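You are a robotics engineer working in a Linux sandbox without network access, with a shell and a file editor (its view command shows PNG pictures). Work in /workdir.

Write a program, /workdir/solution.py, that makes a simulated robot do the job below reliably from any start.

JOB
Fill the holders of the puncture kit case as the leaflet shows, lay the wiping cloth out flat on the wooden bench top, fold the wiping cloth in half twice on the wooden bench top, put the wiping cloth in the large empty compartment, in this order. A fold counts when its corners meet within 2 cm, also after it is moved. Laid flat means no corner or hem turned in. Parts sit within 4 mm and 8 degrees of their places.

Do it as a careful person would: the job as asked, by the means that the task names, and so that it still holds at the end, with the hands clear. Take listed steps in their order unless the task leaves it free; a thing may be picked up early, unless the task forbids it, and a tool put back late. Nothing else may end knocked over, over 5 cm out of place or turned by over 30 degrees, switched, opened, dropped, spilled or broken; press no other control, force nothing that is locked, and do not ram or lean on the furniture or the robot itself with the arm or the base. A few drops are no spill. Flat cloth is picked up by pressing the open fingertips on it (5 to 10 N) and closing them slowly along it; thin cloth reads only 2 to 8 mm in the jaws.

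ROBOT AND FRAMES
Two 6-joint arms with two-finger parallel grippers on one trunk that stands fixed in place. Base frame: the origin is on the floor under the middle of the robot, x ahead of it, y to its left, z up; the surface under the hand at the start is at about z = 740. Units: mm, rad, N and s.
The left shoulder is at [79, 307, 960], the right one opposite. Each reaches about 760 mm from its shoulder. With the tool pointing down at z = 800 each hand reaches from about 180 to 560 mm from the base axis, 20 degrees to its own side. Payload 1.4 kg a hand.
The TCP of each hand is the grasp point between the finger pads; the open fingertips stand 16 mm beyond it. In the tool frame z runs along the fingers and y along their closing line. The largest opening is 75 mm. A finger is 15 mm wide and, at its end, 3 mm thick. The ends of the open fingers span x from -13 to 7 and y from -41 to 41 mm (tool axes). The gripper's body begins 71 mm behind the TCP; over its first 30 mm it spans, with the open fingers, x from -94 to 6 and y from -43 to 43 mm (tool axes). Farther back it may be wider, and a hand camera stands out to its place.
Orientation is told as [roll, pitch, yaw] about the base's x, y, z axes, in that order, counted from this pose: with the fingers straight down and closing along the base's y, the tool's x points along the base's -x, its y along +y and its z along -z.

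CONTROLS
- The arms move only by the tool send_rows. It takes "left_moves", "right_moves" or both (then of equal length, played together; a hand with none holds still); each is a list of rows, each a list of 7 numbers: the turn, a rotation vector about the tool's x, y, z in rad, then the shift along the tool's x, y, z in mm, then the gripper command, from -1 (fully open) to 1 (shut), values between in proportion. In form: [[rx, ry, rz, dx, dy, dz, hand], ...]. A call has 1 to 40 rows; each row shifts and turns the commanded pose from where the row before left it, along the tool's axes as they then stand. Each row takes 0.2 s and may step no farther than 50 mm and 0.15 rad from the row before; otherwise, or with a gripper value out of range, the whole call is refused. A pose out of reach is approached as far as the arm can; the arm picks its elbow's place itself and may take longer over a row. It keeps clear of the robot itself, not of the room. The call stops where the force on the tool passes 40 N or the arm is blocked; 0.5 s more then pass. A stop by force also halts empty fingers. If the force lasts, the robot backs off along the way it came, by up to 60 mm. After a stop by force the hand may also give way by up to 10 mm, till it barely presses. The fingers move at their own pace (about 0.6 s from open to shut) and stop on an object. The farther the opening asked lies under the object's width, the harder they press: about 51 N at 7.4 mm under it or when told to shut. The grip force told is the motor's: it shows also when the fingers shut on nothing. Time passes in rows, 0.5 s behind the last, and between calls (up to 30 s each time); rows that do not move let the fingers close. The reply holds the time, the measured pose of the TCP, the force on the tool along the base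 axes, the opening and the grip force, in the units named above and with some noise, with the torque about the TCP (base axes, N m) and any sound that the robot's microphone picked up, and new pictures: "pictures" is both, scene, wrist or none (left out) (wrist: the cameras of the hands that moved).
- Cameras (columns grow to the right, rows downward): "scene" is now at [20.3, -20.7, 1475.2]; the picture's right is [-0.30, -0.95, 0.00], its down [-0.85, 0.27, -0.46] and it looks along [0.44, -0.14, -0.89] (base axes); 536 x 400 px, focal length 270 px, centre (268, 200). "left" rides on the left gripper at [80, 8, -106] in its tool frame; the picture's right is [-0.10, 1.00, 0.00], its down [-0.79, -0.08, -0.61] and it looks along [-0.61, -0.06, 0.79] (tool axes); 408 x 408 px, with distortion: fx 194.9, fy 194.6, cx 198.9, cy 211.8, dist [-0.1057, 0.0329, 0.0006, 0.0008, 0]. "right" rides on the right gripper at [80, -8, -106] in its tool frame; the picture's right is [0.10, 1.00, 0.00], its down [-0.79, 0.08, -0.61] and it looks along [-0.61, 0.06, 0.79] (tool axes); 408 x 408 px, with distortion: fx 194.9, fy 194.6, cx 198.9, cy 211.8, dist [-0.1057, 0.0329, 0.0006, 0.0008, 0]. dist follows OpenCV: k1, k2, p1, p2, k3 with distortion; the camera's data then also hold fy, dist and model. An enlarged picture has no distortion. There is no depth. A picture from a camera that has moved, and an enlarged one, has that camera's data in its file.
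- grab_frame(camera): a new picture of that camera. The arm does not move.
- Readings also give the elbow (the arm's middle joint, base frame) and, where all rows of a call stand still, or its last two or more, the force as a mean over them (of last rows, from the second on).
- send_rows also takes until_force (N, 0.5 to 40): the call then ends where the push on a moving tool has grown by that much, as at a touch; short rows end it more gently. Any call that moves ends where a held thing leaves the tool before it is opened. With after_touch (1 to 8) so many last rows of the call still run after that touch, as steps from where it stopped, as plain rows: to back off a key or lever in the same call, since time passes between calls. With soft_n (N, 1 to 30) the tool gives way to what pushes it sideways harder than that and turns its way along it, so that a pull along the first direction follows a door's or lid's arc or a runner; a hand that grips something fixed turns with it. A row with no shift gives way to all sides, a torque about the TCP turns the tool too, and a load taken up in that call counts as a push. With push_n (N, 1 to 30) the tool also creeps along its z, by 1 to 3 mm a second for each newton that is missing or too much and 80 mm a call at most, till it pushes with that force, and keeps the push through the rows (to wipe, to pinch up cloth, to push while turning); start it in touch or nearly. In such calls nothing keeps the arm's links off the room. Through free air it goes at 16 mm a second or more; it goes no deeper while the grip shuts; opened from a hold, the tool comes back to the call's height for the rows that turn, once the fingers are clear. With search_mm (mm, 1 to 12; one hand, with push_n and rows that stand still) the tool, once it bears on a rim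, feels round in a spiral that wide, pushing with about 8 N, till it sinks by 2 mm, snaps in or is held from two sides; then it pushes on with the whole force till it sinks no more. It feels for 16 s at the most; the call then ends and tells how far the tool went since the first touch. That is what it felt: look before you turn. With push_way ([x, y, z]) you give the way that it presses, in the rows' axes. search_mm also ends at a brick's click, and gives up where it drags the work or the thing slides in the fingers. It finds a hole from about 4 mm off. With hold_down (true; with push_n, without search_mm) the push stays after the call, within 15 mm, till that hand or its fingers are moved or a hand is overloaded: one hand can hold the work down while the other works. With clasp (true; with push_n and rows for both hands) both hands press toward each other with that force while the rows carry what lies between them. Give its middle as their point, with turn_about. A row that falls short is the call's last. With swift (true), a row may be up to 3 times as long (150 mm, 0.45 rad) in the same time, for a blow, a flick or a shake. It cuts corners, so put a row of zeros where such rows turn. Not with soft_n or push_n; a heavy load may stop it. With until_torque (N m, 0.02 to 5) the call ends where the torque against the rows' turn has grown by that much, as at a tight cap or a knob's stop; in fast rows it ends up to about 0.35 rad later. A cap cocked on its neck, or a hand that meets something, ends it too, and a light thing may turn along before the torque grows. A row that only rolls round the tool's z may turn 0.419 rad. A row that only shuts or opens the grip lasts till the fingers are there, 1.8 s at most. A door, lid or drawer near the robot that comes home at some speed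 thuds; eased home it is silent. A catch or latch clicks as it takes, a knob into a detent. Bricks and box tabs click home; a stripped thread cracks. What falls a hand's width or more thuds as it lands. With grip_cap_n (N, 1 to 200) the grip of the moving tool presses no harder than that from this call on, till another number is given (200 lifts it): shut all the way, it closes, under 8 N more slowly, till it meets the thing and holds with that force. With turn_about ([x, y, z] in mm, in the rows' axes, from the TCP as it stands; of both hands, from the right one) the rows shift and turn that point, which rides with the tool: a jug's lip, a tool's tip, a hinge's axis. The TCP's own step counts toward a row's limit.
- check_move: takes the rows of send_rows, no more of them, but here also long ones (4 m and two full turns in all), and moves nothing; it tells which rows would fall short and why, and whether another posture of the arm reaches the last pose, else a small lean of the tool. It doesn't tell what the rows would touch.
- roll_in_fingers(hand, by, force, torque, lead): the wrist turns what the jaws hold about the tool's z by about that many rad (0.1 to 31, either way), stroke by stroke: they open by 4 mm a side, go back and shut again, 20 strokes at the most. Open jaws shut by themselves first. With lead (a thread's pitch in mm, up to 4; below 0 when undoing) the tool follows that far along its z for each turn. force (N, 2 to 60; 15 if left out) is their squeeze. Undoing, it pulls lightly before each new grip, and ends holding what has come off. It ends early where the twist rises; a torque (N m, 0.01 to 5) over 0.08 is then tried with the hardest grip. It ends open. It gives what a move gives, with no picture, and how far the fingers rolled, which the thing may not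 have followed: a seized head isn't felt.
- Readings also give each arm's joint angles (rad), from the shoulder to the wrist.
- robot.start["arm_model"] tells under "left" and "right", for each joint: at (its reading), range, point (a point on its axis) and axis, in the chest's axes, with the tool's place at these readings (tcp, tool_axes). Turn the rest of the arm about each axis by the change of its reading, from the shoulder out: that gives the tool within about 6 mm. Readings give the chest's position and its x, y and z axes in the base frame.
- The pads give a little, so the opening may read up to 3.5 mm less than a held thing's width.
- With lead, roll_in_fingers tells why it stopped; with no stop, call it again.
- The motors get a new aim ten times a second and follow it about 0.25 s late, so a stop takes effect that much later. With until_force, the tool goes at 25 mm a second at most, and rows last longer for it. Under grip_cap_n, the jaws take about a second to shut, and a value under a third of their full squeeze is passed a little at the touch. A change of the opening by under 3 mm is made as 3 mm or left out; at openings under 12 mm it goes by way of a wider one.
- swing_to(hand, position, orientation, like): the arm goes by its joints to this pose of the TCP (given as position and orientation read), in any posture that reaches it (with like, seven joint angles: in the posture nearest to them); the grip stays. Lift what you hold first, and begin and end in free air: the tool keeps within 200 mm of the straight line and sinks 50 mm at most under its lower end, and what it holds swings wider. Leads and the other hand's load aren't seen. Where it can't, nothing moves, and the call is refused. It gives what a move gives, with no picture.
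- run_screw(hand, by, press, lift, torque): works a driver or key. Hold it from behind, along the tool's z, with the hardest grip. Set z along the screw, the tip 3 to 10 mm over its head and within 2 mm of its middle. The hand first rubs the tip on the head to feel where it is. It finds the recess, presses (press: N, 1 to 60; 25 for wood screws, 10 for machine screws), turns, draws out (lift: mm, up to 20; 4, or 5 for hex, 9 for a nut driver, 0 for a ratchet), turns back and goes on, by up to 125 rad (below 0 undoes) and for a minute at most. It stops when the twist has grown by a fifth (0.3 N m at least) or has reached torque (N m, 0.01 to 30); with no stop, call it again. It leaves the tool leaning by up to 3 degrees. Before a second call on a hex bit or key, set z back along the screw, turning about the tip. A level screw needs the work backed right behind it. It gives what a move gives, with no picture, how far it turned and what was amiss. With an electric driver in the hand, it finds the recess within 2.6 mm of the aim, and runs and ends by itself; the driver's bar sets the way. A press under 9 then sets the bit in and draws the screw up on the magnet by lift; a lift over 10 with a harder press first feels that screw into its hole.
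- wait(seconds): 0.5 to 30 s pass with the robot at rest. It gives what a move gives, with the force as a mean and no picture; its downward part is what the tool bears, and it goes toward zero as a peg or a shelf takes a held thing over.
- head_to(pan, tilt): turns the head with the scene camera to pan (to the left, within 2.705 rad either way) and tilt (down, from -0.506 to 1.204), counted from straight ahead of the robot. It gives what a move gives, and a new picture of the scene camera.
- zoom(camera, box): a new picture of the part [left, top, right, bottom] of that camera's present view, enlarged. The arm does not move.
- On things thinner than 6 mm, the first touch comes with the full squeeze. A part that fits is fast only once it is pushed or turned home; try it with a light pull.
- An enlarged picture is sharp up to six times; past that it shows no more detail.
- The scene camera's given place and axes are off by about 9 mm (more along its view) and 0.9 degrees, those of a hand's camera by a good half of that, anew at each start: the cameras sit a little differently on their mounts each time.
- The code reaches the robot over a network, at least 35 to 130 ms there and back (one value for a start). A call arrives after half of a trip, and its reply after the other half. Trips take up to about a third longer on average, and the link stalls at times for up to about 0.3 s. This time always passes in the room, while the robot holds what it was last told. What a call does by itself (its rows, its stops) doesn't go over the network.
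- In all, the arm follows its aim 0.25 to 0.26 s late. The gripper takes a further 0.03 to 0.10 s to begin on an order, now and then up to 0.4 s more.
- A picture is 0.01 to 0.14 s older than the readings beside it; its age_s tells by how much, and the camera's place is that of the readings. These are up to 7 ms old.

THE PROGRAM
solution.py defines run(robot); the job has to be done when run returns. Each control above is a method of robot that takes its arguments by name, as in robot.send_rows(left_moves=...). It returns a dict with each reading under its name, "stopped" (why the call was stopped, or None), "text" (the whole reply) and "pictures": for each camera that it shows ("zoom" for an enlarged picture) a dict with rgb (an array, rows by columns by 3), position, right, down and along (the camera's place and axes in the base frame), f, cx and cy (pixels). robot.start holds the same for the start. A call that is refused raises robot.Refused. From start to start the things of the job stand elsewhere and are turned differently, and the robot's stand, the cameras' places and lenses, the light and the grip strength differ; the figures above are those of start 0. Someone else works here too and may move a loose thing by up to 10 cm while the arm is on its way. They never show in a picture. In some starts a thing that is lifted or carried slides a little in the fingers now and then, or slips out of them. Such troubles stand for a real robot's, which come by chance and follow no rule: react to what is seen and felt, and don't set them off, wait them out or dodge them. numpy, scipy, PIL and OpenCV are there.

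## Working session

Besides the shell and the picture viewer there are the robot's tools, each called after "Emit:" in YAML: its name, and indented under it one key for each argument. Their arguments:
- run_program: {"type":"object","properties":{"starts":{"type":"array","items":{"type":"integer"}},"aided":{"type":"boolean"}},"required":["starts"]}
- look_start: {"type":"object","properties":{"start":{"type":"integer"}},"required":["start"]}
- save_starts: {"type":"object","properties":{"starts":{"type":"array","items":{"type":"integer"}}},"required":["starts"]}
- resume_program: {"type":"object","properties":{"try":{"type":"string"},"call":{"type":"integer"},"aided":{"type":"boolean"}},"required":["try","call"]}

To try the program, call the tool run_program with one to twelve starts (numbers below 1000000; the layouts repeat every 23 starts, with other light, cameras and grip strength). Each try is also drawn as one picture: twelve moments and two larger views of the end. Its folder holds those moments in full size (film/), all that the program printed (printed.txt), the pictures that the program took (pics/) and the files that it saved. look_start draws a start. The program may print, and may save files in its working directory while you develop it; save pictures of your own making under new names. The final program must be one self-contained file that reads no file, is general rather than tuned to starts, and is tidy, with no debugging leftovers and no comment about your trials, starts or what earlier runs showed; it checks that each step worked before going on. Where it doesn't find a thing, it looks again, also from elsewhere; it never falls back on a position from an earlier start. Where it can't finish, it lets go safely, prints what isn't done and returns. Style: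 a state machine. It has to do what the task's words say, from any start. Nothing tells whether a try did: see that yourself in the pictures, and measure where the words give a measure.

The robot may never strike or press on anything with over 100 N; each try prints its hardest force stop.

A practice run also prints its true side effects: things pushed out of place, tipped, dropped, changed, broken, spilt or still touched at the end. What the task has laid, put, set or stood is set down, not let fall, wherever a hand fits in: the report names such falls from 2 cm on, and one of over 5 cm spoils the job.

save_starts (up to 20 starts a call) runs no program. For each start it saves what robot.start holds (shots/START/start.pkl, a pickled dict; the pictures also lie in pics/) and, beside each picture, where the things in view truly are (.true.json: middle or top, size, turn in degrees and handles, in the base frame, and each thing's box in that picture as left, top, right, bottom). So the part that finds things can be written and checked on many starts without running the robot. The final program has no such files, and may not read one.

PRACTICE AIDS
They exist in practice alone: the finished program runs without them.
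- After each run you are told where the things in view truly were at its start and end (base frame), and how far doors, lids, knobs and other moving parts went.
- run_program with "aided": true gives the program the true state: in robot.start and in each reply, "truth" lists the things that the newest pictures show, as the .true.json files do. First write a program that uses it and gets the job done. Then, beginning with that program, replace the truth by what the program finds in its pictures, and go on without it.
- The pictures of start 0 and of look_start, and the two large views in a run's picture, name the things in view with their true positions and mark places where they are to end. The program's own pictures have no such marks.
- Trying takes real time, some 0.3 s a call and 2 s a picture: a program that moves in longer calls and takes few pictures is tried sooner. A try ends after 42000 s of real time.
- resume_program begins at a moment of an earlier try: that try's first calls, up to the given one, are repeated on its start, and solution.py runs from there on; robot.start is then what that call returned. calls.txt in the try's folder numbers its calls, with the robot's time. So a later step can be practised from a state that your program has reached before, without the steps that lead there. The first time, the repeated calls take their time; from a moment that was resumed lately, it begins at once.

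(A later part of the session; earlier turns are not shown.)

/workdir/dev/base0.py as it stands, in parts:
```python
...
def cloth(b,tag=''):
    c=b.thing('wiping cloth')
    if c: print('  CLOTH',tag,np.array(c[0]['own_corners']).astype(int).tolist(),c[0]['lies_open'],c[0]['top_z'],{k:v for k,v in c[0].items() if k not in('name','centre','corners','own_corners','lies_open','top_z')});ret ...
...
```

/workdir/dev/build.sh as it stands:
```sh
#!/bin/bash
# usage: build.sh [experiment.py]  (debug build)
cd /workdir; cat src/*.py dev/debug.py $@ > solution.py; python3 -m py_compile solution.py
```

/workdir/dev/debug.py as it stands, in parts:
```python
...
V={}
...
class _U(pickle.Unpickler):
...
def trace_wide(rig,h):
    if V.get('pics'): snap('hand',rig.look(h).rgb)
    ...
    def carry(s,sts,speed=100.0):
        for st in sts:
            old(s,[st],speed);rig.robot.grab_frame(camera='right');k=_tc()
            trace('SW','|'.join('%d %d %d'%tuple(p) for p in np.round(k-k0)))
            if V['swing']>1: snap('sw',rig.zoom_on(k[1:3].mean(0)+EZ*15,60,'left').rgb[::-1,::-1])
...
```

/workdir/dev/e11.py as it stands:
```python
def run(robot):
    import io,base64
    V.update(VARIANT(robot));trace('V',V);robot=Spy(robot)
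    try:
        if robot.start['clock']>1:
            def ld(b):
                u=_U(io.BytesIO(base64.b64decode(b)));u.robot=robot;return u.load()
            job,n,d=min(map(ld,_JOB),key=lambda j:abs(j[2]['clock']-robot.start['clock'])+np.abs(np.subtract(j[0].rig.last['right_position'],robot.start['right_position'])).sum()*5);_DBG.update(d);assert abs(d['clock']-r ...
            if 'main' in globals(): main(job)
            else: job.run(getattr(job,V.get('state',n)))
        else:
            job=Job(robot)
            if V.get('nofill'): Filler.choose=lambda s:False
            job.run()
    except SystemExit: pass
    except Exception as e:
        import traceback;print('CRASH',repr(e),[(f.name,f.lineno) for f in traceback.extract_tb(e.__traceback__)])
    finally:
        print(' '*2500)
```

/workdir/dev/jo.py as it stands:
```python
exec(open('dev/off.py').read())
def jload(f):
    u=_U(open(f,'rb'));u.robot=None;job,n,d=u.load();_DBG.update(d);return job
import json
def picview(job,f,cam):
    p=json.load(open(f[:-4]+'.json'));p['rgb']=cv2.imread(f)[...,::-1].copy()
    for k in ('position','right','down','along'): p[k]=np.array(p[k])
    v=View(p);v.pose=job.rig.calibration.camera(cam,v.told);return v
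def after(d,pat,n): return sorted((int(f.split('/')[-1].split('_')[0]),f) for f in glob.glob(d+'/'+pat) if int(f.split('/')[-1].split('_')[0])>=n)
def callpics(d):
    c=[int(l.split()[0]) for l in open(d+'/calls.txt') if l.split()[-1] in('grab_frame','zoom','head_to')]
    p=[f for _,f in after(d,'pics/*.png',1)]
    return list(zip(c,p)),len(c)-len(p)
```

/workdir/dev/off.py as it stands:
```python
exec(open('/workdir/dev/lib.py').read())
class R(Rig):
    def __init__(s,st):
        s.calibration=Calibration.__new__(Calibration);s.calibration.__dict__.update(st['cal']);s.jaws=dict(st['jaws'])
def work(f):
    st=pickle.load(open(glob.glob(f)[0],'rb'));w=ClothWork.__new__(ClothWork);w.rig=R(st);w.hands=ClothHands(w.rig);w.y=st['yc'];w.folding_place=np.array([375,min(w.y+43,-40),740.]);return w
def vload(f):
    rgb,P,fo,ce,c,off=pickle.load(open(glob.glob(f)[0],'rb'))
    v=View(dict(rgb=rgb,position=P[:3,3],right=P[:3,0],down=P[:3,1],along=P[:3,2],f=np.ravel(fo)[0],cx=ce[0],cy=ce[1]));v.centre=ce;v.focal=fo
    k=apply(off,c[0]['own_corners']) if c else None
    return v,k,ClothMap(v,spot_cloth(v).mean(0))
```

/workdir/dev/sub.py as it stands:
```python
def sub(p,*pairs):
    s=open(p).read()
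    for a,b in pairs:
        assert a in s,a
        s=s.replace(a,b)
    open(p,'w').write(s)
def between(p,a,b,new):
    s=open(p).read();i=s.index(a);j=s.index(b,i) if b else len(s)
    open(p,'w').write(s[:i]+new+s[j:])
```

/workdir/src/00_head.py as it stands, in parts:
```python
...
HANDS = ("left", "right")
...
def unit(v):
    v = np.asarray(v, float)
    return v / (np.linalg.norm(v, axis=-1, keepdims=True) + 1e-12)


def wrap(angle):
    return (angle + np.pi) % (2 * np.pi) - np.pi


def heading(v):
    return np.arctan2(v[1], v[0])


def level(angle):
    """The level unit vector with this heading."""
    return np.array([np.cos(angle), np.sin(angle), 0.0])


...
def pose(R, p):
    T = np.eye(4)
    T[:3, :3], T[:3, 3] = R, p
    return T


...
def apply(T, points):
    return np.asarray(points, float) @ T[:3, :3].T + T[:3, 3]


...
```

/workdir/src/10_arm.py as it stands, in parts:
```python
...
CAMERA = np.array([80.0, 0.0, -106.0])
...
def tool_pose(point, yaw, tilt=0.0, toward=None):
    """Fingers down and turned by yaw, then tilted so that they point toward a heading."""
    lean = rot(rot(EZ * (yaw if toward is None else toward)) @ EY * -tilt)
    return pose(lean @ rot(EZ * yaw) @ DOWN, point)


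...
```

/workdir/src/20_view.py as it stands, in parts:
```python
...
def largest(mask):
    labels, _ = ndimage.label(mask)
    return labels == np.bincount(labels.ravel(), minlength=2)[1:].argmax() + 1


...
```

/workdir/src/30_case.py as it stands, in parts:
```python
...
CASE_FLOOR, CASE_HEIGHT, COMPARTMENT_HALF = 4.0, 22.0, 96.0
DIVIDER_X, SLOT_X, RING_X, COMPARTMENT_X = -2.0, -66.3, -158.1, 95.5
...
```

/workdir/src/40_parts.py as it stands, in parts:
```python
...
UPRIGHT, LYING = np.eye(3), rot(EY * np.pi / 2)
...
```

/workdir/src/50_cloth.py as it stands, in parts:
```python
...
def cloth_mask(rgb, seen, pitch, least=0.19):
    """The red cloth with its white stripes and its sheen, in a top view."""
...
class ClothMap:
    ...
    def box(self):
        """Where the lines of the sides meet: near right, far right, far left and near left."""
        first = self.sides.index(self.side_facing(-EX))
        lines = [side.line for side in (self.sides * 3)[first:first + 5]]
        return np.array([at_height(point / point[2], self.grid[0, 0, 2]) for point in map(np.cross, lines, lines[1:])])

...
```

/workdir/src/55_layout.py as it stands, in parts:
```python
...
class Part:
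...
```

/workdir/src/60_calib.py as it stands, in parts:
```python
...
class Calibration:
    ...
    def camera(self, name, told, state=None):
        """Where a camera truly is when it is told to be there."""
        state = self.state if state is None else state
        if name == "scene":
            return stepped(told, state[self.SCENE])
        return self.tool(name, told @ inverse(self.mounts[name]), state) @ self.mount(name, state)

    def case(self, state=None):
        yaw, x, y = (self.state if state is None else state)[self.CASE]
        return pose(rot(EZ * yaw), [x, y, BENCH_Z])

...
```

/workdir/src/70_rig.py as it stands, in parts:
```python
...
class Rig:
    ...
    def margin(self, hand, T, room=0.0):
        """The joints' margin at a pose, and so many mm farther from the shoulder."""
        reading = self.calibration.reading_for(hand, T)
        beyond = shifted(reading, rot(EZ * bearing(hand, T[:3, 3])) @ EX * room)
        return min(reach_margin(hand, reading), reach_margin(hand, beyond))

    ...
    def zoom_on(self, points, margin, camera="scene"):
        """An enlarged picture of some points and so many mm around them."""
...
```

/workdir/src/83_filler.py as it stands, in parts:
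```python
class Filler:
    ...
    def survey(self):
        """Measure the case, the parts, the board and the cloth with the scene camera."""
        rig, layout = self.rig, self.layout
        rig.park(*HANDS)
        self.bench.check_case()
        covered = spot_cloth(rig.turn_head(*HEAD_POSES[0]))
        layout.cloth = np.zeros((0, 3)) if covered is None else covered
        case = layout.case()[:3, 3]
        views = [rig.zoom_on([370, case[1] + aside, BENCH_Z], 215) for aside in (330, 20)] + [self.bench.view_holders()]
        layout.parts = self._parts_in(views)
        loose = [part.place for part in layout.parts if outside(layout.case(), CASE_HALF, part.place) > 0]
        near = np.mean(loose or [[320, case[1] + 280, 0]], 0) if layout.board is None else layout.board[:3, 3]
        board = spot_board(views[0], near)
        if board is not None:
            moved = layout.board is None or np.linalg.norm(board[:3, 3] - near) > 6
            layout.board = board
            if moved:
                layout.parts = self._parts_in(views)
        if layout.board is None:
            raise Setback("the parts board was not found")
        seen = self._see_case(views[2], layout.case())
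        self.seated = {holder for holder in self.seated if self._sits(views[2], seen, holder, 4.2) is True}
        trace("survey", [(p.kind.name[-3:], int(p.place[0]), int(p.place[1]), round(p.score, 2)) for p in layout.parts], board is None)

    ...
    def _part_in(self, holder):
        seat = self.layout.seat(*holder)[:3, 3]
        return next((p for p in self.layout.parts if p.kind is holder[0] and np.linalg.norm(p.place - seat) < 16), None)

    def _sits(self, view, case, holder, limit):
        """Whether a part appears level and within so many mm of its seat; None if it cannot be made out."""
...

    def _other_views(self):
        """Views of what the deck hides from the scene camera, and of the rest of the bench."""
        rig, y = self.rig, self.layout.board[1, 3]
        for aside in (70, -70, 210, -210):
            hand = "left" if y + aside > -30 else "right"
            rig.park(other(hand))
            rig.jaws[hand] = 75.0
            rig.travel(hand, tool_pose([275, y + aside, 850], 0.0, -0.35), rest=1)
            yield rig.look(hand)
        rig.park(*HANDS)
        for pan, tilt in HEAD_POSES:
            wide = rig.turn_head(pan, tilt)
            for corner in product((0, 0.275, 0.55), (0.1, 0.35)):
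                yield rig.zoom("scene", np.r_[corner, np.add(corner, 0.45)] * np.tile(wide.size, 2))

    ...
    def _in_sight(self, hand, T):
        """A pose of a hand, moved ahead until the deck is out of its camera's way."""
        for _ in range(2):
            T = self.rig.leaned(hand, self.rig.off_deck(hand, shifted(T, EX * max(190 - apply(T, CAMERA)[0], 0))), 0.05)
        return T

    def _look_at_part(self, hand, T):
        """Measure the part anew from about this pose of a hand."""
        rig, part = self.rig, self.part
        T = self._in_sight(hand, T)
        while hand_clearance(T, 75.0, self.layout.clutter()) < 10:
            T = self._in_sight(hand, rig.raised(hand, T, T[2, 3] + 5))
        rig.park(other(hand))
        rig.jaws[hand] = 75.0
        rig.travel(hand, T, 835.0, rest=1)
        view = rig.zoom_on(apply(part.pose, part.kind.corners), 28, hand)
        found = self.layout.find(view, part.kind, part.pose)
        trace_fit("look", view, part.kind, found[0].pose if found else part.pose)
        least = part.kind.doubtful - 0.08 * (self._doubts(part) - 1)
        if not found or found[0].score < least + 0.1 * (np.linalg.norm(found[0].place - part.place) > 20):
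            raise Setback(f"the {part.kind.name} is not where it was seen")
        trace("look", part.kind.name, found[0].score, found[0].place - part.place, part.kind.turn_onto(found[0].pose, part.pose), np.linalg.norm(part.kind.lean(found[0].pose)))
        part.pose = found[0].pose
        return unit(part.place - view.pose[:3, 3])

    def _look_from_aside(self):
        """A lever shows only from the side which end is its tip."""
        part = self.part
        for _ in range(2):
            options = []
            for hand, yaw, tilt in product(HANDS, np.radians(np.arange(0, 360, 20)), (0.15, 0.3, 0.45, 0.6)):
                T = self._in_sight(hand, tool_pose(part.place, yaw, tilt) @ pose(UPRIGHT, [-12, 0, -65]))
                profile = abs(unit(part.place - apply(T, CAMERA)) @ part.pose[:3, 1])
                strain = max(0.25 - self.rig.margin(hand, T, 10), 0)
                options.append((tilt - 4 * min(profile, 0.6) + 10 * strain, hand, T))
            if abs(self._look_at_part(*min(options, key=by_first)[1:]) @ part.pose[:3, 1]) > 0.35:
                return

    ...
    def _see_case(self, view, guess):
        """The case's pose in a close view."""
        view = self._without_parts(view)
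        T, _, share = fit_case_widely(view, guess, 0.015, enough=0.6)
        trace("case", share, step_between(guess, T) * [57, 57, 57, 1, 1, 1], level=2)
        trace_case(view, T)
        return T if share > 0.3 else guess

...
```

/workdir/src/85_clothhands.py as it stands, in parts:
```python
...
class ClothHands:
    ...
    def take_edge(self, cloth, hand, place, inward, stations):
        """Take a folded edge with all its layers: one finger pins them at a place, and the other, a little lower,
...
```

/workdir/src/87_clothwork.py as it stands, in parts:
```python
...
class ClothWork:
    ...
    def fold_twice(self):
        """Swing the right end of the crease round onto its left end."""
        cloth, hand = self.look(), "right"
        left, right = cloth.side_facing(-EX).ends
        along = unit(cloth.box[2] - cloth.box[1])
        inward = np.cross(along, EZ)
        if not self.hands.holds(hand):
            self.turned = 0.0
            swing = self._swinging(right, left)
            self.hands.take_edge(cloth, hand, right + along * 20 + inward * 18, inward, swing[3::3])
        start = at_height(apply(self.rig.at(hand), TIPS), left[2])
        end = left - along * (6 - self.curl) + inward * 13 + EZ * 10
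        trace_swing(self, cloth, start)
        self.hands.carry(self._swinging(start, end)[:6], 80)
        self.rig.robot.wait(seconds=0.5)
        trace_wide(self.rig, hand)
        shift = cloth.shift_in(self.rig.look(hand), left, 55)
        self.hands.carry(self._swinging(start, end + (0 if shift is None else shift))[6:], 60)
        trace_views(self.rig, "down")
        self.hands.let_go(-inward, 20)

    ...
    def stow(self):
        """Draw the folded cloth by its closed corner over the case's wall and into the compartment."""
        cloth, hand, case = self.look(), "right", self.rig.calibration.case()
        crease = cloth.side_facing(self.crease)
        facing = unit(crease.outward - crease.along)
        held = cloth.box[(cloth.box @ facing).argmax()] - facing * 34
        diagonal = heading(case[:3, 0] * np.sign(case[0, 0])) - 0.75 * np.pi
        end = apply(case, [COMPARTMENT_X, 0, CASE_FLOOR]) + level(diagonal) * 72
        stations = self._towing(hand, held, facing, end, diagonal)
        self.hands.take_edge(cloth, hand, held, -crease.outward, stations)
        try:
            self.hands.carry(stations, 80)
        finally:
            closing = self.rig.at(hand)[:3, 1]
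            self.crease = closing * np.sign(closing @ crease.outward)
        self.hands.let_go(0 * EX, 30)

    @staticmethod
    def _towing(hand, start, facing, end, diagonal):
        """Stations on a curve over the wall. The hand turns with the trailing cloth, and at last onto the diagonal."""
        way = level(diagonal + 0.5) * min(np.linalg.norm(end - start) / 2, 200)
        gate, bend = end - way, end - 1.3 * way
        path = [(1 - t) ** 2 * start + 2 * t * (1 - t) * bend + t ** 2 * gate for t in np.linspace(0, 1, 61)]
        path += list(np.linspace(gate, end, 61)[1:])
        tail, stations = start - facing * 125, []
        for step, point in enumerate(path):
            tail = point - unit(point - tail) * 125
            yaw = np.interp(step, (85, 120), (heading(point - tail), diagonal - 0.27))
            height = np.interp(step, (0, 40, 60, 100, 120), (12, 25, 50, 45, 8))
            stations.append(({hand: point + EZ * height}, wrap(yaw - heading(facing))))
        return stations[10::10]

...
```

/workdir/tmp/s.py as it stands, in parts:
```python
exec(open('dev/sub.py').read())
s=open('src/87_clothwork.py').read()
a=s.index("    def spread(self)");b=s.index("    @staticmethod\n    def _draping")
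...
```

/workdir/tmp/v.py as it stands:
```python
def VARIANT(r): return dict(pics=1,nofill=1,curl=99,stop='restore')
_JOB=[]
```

View /workdir/tmp/m.png

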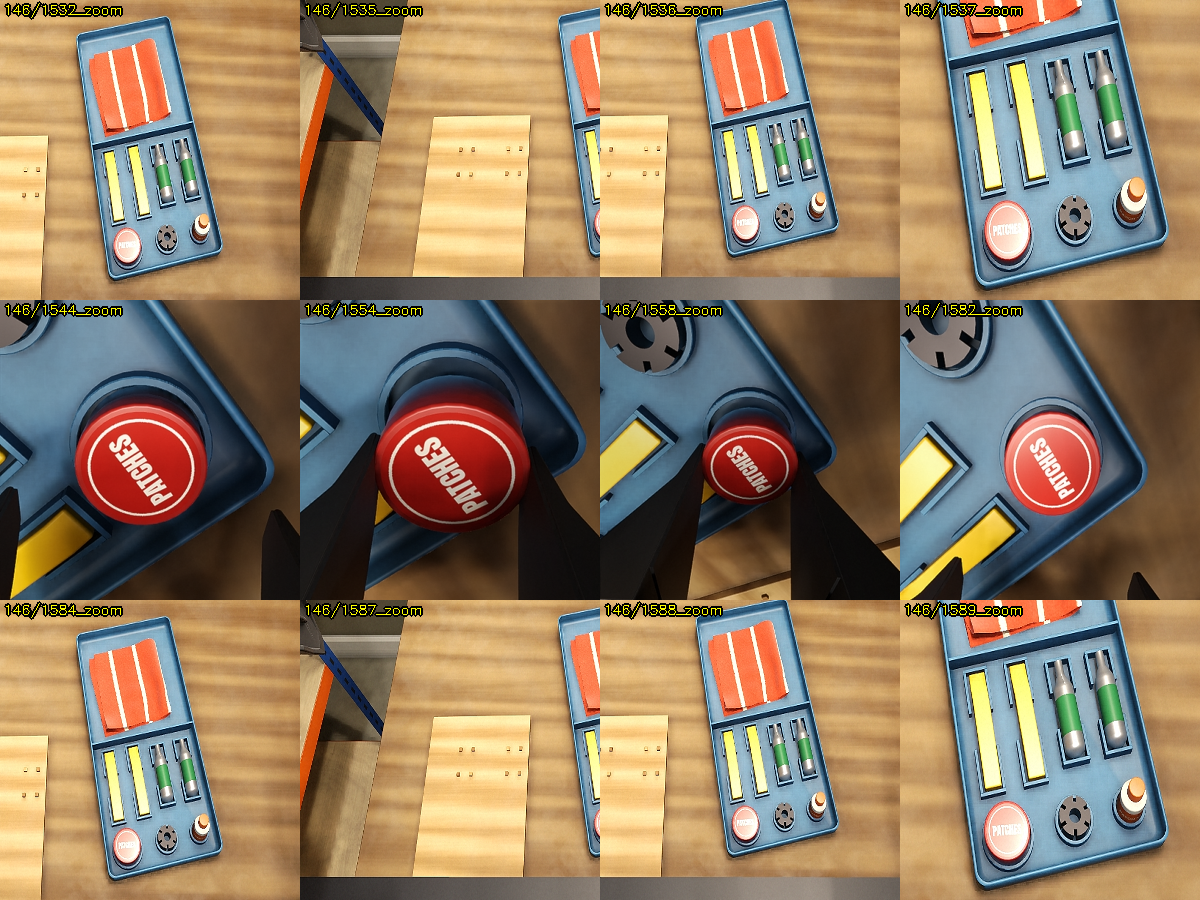

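```bash
cd /workdir && cat > tmp/ed.py <<'E'
exec(open('dev/sub.py').read())
sub('src/83_filler.py',
('''        self.seated = {holder for holder in self.seated if self._sits(views[2], seen, holder, 4.2) is True}
''','''        layout.parts += [Part(holder[0], layout.seat(*holder)) for holder in self.seated if not self._part_in(holder)]
        self.seated = {holder for holder in self.seated
                       if self._sits(views[2], seen, holder, 4.2) or self._sits_from_close(holder)}
'''),
('''    def _other_views(self):''','''    def _sits_from_close(self, holder):
        """A hand camera's verdict on a part that glare or shade may have hidden from the scene camera."""
        seat = self.layout.seat(*holder)
        _, hand, T = min(((cost + np.linalg.norm((T - seat)[:3, 3]) / 50, hand, T)
                          for cost, hand, T in self._vantages(seat[:3, 3])), key=by_first)
        view = self._view_from(hand, T, apply(seat, holder[0].corners), 45)
        return self._sits(view, self._see_case(view, self.layout.case()), holder, 4.2)

    def _other_views(self):'''),
('''    def _look_at_part(self, hand, T):
        """Measure the part anew from about this pose of a hand."""
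        rig, part = self.rig, self.part
        T = self._in_sight(hand, T)
''','''    def _vantages(self, place):
        """Poses from which a hand's camera sees a place, each with its cost and its hand."""
        for hand, yaw, tilt in product(HANDS, np.radians(np.arange(0, 360, 20)), (0.15, 0.3, 0.45, 0.6)):
            T = self._in_sight(hand, tool_pose(place, yaw, tilt) @ pose(UPRIGHT, [-12, 0, -65]))
            yield tilt + 10 * max(0.25 - self.rig.margin(hand, T, 10), 0), hand, T

    def _view_from(self, hand, T, points, margin):
        """An enlarged picture of some points, from about this pose of a hand."""
        rig, T = self.rig, self._in_sight(hand, T)
'''),
('''        view = rig.zoom_on(apply(part.pose, part.kind.corners), 28, hand)
''','''        return rig.zoom_on(points, margin, hand)

    def _look_at_part(self, hand, T):
        """Measure the part anew from about this pose of a hand; gives the line of sight."""
        part = self.part
        view = self._view_from(hand, T, apply(part.pose, part.kind.corners), 28)
'''))
between('src/83_filler.py','''            options = []
            for hand, yaw, tilt in product''','''            if abs(self._look_at_part(''','''            options = [(cost - 4 * min(abs(unit(part.place - apply(T, CAMERA)) @ part.pose[:3, 1]), 0.6), hand, T)
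                       for cost, hand, T in self._vantages(part.place)]
''')
E
python3 tmp/ed.py; cat src/50*.py | sed -n 1,150p; cat > tmp/t.py <<'E'
exec(open('dev/jo.py').read())
for s in (139,140,145):
    d='runs/103_start%d'%s
    cp,dd=callpics(d)
    print(s,[(c,p.split('/')[-1][:4]) for c,p in cp if 'zoom' in p][-16:])
E
python3 tmp/t.py
```

```text
# ----------------------------------------------------------------------------- the cloth

CLOTH_SIDE = 276.0
# The right, far, left and near side after one fold and after two, and how far they may be off.
FOLDED_SIDES = (((134, 276, 140, 276), (16, 16, 11, 18)), ((145, 134, 145, 134), (14, 14, 14, 14)))


def cloth_mask(rgb, seen, pitch, least=0.19):
    """The red cloth with its white stripes and its sheen, in a top view."""
    redness, warmth = hues(rgb)
    red = morph((redness > least + 0.8 * np.maximum(warmth, 0.1)) & seen, cv2.MORPH_OPEN, 1)
    if not red.any():
        return red
    red &= rgb[..., 0] > 0.3 * np.median(rgb[red, 0])
    sheen = (redness > 0.08 + 1.1 * np.abs(warmth)) & (rgb[..., 0] > 0.8 * np.median(rgb[red, 0]))
    glare = (redness > 0.06 + 0.9 * np.abs(warmth)) & (rgb[..., 0] > 240)
    red |= seen & (sheen & morph(red, cv2.MORPH_DILATE, 16 / pitch) | morph(glare, cv2.MORPH_OPEN, 2))
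    return ndimage.binary_fill_holes(morph(red, cv2.MORPH_CLOSE, 9 / pitch))


def spot_cloth(view):
    """The points of the bench that the cloth covers in a wide view, or None."""
    pitch = 4.0
    grid = level_grid((500, -100), 720, pitch, BENCH_Z)
    pixels = view.project(grid)
    seen = view.shows(pixels) & (np.abs(grid[..., 0] - 500) < 400)
    mask = morph(cloth_mask(sample(view.rgb, pixels), seen, pitch, 0.09), cv2.MORPH_CLOSE, 16 / pitch)
    mask = largest(morph(mask, cv2.MORPH_OPEN, 24 / pitch))
    return grid[mask] if mask.sum() * pitch ** 2 > 6000 else None


class Hem:
    """The stretch of the cloth's outline from one corner to another, anticlockwise."""

    def __init__(self, cloth, first, last):
        count = len(cloth.outline)
        self.points = cloth.outline[(first + np.arange((last - first) % count + 1)) % count]
        self.ends = self.points[[0, -1]]
        self.middle = self.ends.mean(0)
        self.length = np.linalg.norm(self.ends[1] - self.ends[0])
        self.along = unit(self.ends[1] - self.ends[0])
        self.outward = np.cross(self.along, EZ)
        self.sag = np.abs((self.points - self.middle) @ self.outward).max()
        self.corners, self.turns, self.cloth = (first, last), cloth.turns[[first, last]], cloth

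    @cached_property
    def flaws(self):
        """About zero for a whole, straight hem between sharp corners."""
        return (abs(self.length - CLOTH_SIDE + 4) / 30 + self.sag / 20 + 6 * self.slant
                + np.maximum(1.35 - self.turns, 0).sum() * 1.5)

    @property
    def slant(self):
        """How far the stripes beside it are from running along or across it, as they do at a true hem."""
        points, grain = self.cloth.grain
        beside = (points - self.middle) @ self.outward > -55
        return abs(np.angle(grain[beside].sum() * np.exp(-4j * heading(self.along)))) / 4

    @property
    def line(self):
        """The straight line through its middle stretch, as (a, b, c) with a x + b y + c = 0."""
        parts = np.array_split(self.points, 8)
        first, last = (at_height(np.concatenate(part).mean(0), 1) for part in (parts[1:4], parts[4:7]))
        return np.cross(first, last)

    def end_for(self, hand):
        """The corner on a hand's side, and how far the hem is askew there."""
        sense = 1 if self.along[1] * SIDE[hand] < 0 else -1
        points = self.points[::sense][:46]
        return points[0], wrap(heading(sense * (points[-1] - points[len(points) // 6])) - heading(self.along))


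class ClothMap:
    """The cloth as seen from above, on a grid of millimetres."""

    def __init__(self, view, centre, half=300, z=BENCH_Z + 2):
        self.view = view
        self.grid = level_grid(np.round(centre[:2]), half, 1.0, z)
        pixels = view.project(self.grid)
        self.seen = view.shows(pixels)
        self.rgb = sample(view.smooth, pixels)
        self.red = cloth_mask(self.rgb, self.seen, 1.0)
        self.mask = largest(self.red)
        self.points = self.grid[self.mask]
        self.area = len(self.points)

    @cached_property
    def outline(self):
        """Points a millimetre apart, anticlockwise."""
        cells = cv2.findContours(self.mask.astype(np.uint8), cv2.RETR_EXTERNAL, cv2.CHAIN_APPROX_NONE)[0][0][:, 0]
        ring = ndimage.gaussian_filter1d(self.grid[cells[:, 1], cells[:, 0]], 1.5, axis=0, mode="wrap")
        run = np.r_[0, np.cumsum(np.linalg.norm(np.diff(ring, axis=0), axis=1))]
        return np.stack([np.interp(np.arange(run[-1]), run, ring[:, k]) for k in range(3)], 1)

    @cached_property
    def turns(self):
        ahead = np.roll(self.outline, -22, axis=0) - self.outline
        return wrap(heading(ahead.T) - heading(np.roll(ahead, 22, axis=0).T))

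    @cached_property
    def corners(self):
        """Places along the outline where it turns sharply."""
        highest = ndimage.maximum_filter1d(self.turns, 51, mode="wrap")
        return np.nonzero((self.turns == highest) & (self.turns > 0.5))[0]

    @cached_property
    def depth(self):
        """How far each cell lies inside the outline; negative outside."""
        return ndimage.distance_transform_edt(self.mask) - ndimage.distance_transform_edt(~self.mask)

    @cached_property
    def grain(self):
        """Points inside the cloth, and the edges of its stripes there as complex numbers of four times their angle."""
        inside = self.depth > 6
        slopes = np.gradient(ndimage.gaussian_filter(self.rgb[..., 1] / (self.rgb[..., 0] + 1), 1.5))
        slope = (slopes[0] + 1j * slopes[1])[inside]
        return self.grid[inside], np.abs(slope) ** 2 * np.exp(4j * np.angle(slope))

    def _at(self, field, points):
        return sample(field.astype(np.float32), (points - self.grid[0, 0])[..., 1::-1])

    def depth_at(self, points):
        return self._at(self.depth, points)

    def halfway(self, point, way):
        """The middle of a line across the flat cloth. The length that it lacks lies in waves, told by their sheen."""
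        line = point + np.outer(np.arange(-180, 180), way)
        line = line[self.depth_at(line) > 0]
        redness = self._at(ndimage.gaussian_filter(hues(self.rgb)[0], 2), line)
        waves = ((redness / np.median(redness) - 1) ** 2 + 1e-4) * (self.depth_at(line) > 6)
        run = np.cumsum(1 + max(CLOTH_SIDE - len(line), 0) * waves / waves.sum())
        return line[np.searchsorted(run, run[-1] / 2)]

    def hold_near(self, point, outward, depth, around=16):
        """The nearest place for a fingertip that has so much cloth ahead of it and some on all sides."""
        near = self.points[np.linalg.norm(self.points - point, axis=1) < depth + around + 32]
        lack = np.maximum(around - self.depth_at(near), 0) + np.maximum(-self.depth_at(near + outward * depth), 0)
        return near[(np.linalg.norm(near - point, axis=1) + 5 * lack).argmin()]

    def hems(self):
        return [Hem(self, first, last) for first in self.corners for last in self.corners if first != last]

    @cached_property
    def sides(self):
        """The four sides of a roughly rectangular outline."""
        yaw = np.radians(cv2.minAreaRect(self.outline[:, :2].astype(np.float32))[2])
        tips = [(self.outline @ (rot(EZ * (yaw + np.pi * (0.25 + k / 2))) @ EX)).argmax() for k in range(5)]
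        return [Hem(self, first, last) for first, last in zip(tips, tips[1:])]
139 [(418, '458_'), (419, '459_'), (432, '472_'), (445, '485_'), (457, '497_'), (470, '510_'), (486, '526_'), (489, '529_'), (510, '550_'), (513, '553_'), (524, '564_'), (527, '567_'), (554, '595_'), (557, '598_'), (558, '599_'), (559, '600_')]
140 [(368, '405_'), (381, '419_'), (393, '431_'), (405, '443_'), (417, '455_'), (433, '471_'), (445, '483_'), (448, '486_'), (469, '508_'), (472, '511_'), (483, '522_'), (486, '525_'), (512, '552_'), (515, '555_'), (516, '556_'), (517, '557_')]
145 [(364, '401_'), (365, '402_'), (378, '416_'), (390, '428_'), (402, '440_'), (415, '453_'), (433, '471_'), (436, '474_'), (458, '496_'), (461, '499_'), (472, '510_'), (475, '513_'), (502, '541_'), (505, '544_'), (506, '545_'), (507, '546_')]
```

```bash
cd /workdir && cat > dev/um.py <<'E'
# unaided runs: flat, strip, packet, final zooms
exec(open('dev/jo.py').read())
ims=[];L=[]
for d in sys.argv[1:]:
    cp,dd=callpics(d);z=[p for c,p in cp if 'zoom' in p]
    for i in (-9,-7,-5,-4):
        im=cv2.imread(z[i]);m=largest(cloth_mask(cv2.GaussianBlur(im[...,::-1].astype(np.float32),(0,0),.8),np.ones(im.shape[:2],bool),1.0))
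        y,x=np.nonzero(m);c=np.array([x.min()+x.max(),y.min()+y.max()])/2;r=max(np.ptp(x),np.ptp(y))*.56
        s=160/r;ims.append(cv2.warpAffine(im,np.array([[s,0,160-s*c[0]],[0,s,160-s*c[1]]]),(320,320),flags=cv2.INTER_CUBIC))
        cv2.putText(ims[-1],d[-3:],(2,14),0,.5,(0,0,0))
cv2.imwrite('tmp/m.png',np.vstack([np.hstack(ims[i:i+4]) for i in range(0,len(ims),4)]))
E
python3 dev/um.py runs/103_start{138,139,140,145}
```

```text
(no output)
```

View /workdir/tmp/m.png

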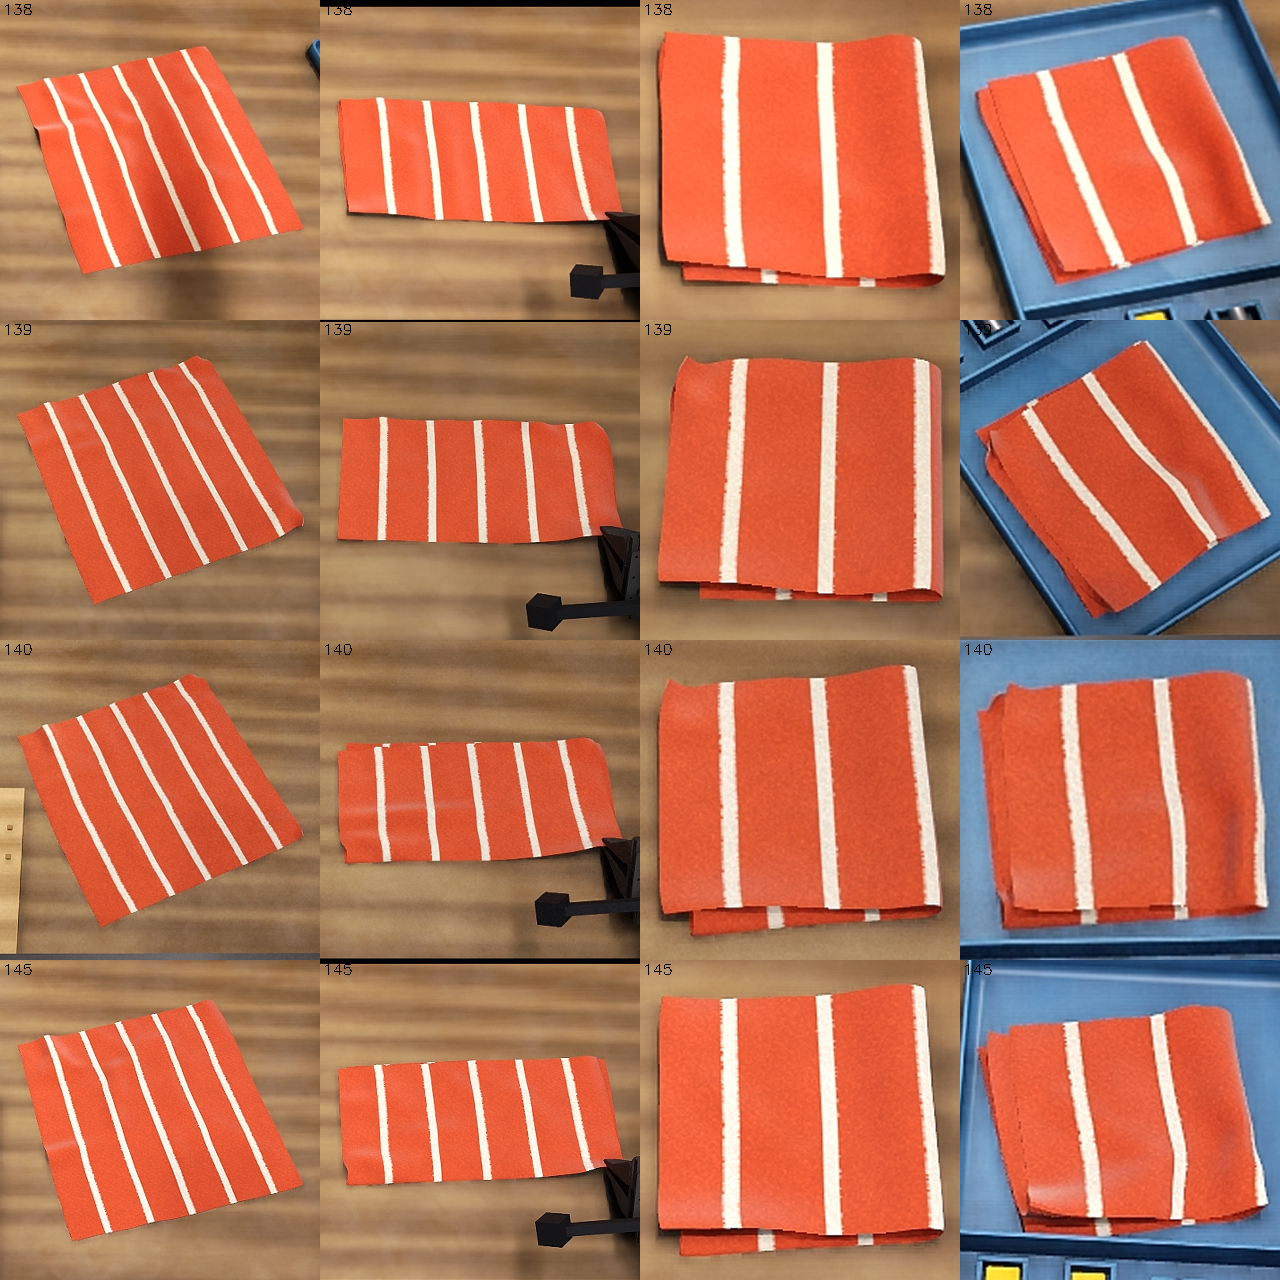

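```bash
cd /workdir && cat dev/j.sh; ls dev; sed -n 1,200p dev/dbg.py 2>/dev/null | cut -c1-220
```

```text
#!/bin/bash
# j.sh "variant dict args" [job pkl [experiment.py]]  : debug build of the whole job
cd /workdir; echo "def VARIANT(r): return dict($1)" > tmp/v.py
echo "_JOB=[]" >> tmp/v.py; for f in $2; do echo "_JOB.append('$(base64 -w0 $f)')" >> tmp/v.py; done
dev/build.sh tmp/v.py dev/e11.py $3
armfit.py
armfit2.py
armfit3.py
arms.py
ba.py
base0.py
build.sh
c.sh
casefit.py
corners.py
debug.py
deck.py
e1.py
e10.py
e11.py
e2.py
e3.py
e4.py
e5.py
e6.py
e7.py
e8.py
e9.py
embed.py
f.py
f.sh
f2.py
fake.py
fing.py
fits.py
g.py
j.sh
jo.py
k.py
k0.py
l.sh
lib.py
lint.py
m.sh
mont.py
montage.py
off.py
p.sh
p1.py
p1f.py
p2.py
p3.py
p4.py
p5.py
p6.py
p7.py
pic.py
pr.py
release.py
seg.py
shape.py
st.py
sub.py
sub2.py
sw.py
t.py
tops.py
u.py
u.txt
um.py
wrap.py
x.py
y.py
```

```bash
cd /workdir && cat dev/build.sh; cut -c1-250 dev/e11.py
```

```text
#!/bin/bash
# usage: build.sh [experiment.py]  (debug build)
cd /workdir; cat src/*.py dev/debug.py $@ > solution.py; python3 -m py_compile solution.py
def run(robot):
    import io,base64
    V.update(VARIANT(robot));trace('V',V);robot=Spy(robot)
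    try:
        if robot.start['clock']>1:
            def ld(b):
                u=_U(io.BytesIO(base64.b64decode(b)));u.robot=robot;return u.load()
            job,n,d=min(map(ld,_JOB),key=lambda j:abs(j[2]['clock']-robot.start['clock'])+np.abs(np.subtract(j[0].rig.last['right_position'],robot.start['right_position'])).sum()*5);_DBG.update(d);assert abs(d['clock']-robot.start['clock'])<5,'stale'
            if 'main' in globals(): main(job)
            else: job.run(getattr(job,V.get('state',n)))
        else:
            job=Job(robot)
            if V.get('nofill'): Filler.choose=lambda s:False
            job.run()
    except SystemExit: pass
    except Exception as e:
        import traceback;print('CRASH',repr(e),[(f.name,f.lineno) for f in traceback.extract_tb(e.__traceback__)])
    finally:
        print(' '*2500)
```

```bash
cd /workdir && cat > tmp/ed.py <<'E'
exec(open('dev/sub.py').read())
between('src/87_clothwork.py','''        facing = unit(crease.outward - crease.along)
''','''        self.hands.take_edge(cloth, hand, held''','''        corner, middle = cloth.box[(cloth.box @ (crease.outward - crease.along)).argmax()], cloth.box.mean(0)
        held = corner + crease.along * V.get("A", 70) - crease.outward * V.get("D", 22)
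        facing = unit(held - middle)
        askew = wrap(heading(facing) - heading(crease.outward))
        diagonal = heading(case[:3, 0] * np.sign(case[0, 0])) - np.pi / 2 + askew
        end = apply(case, [COMPARTMENT_X, 0, CASE_FLOOR]) + level(diagonal) * (np.linalg.norm(held - middle) + 8)
        stations = self._towing(hand, held, facing, end, diagonal, askew)
''')
sub('src/87_clothwork.py',('def _towing(hand, start, facing, end, diagonal):','def _towing(hand, start, facing, end, diagonal, askew):'),
('level(diagonal + 0.5)','level(diagonal - 0.64 * askew)'),('diagonal - 0.27)','diagonal + 0.34 * askew)'))
E
python3 tmp/ed.py; grep -n "def tc\|def trace_views\|def trace_wide" -A7 dev/debug.py | cut -c1-200; sed -i 's/^        try:\n            self.hands.carry(stations, 80)//' src/87*; python3 - <<'E'
exec(open('/workdir/dev/sub.py').read())
sub('/workdir/src/87_clothwork.py',('''        try:
            self.hands.carry(stations, 80)''','''        trace_wide(self.rig, hand)
        try:
            self.hands.carry(stations, 80)'''))
E
dev/j.sh "pics=1,nofill=1" && echo ok
```

```text
99:def tc(rig,tag,cam='right'):
100-    if _tc() is None: return
101-    rig.robot.grab_frame(camera=cam);trace('CLOTH',tag,gaps(_tc()))
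102-def gaps(k):
103-    D=np.linalg.norm(k[:,None]-k,axis=2)
104-    if D.max()<150: return 'gap %d '%D.max()+'|'.join('%d %d %d'%tuple(p) for p in np.round(k-[*k.mean(0)[:2],740]))
105-    o=np.argsort(k[:,1]);return 'pairs '+'|'.join('%d %d %d'%tuple(np.round(np.diff(p,axis=0)[0])) for p in (k[np.sort(o[:2])],k[np.sort(o[2:])]))
106:def trace_wide(rig,h):
107-    if V.get('pics'): snap('hand',rig.look(h).rgb)
108:def trace_views(rig,tag,h='right'):
109-    if _tc() is None: return
110-    v=rig.look(h);t=apply(rig.at(h),TIPS);s=rig.zoom_on(t+[50,-60,0],130)
111-    dump(tag,([(w.rgb.astype(np.uint8),w.pose,w.focal,w.centre,w.dist,w.clear>0) for w in (v,s)],_tc(),rig.at(h)))
112-    trace('CLOTH',tag,gaps(_tc()))
113-def trace_swing(w,cloth,start):
114-    rig=w.rig
115-    if _tc() is None: return
ok
```

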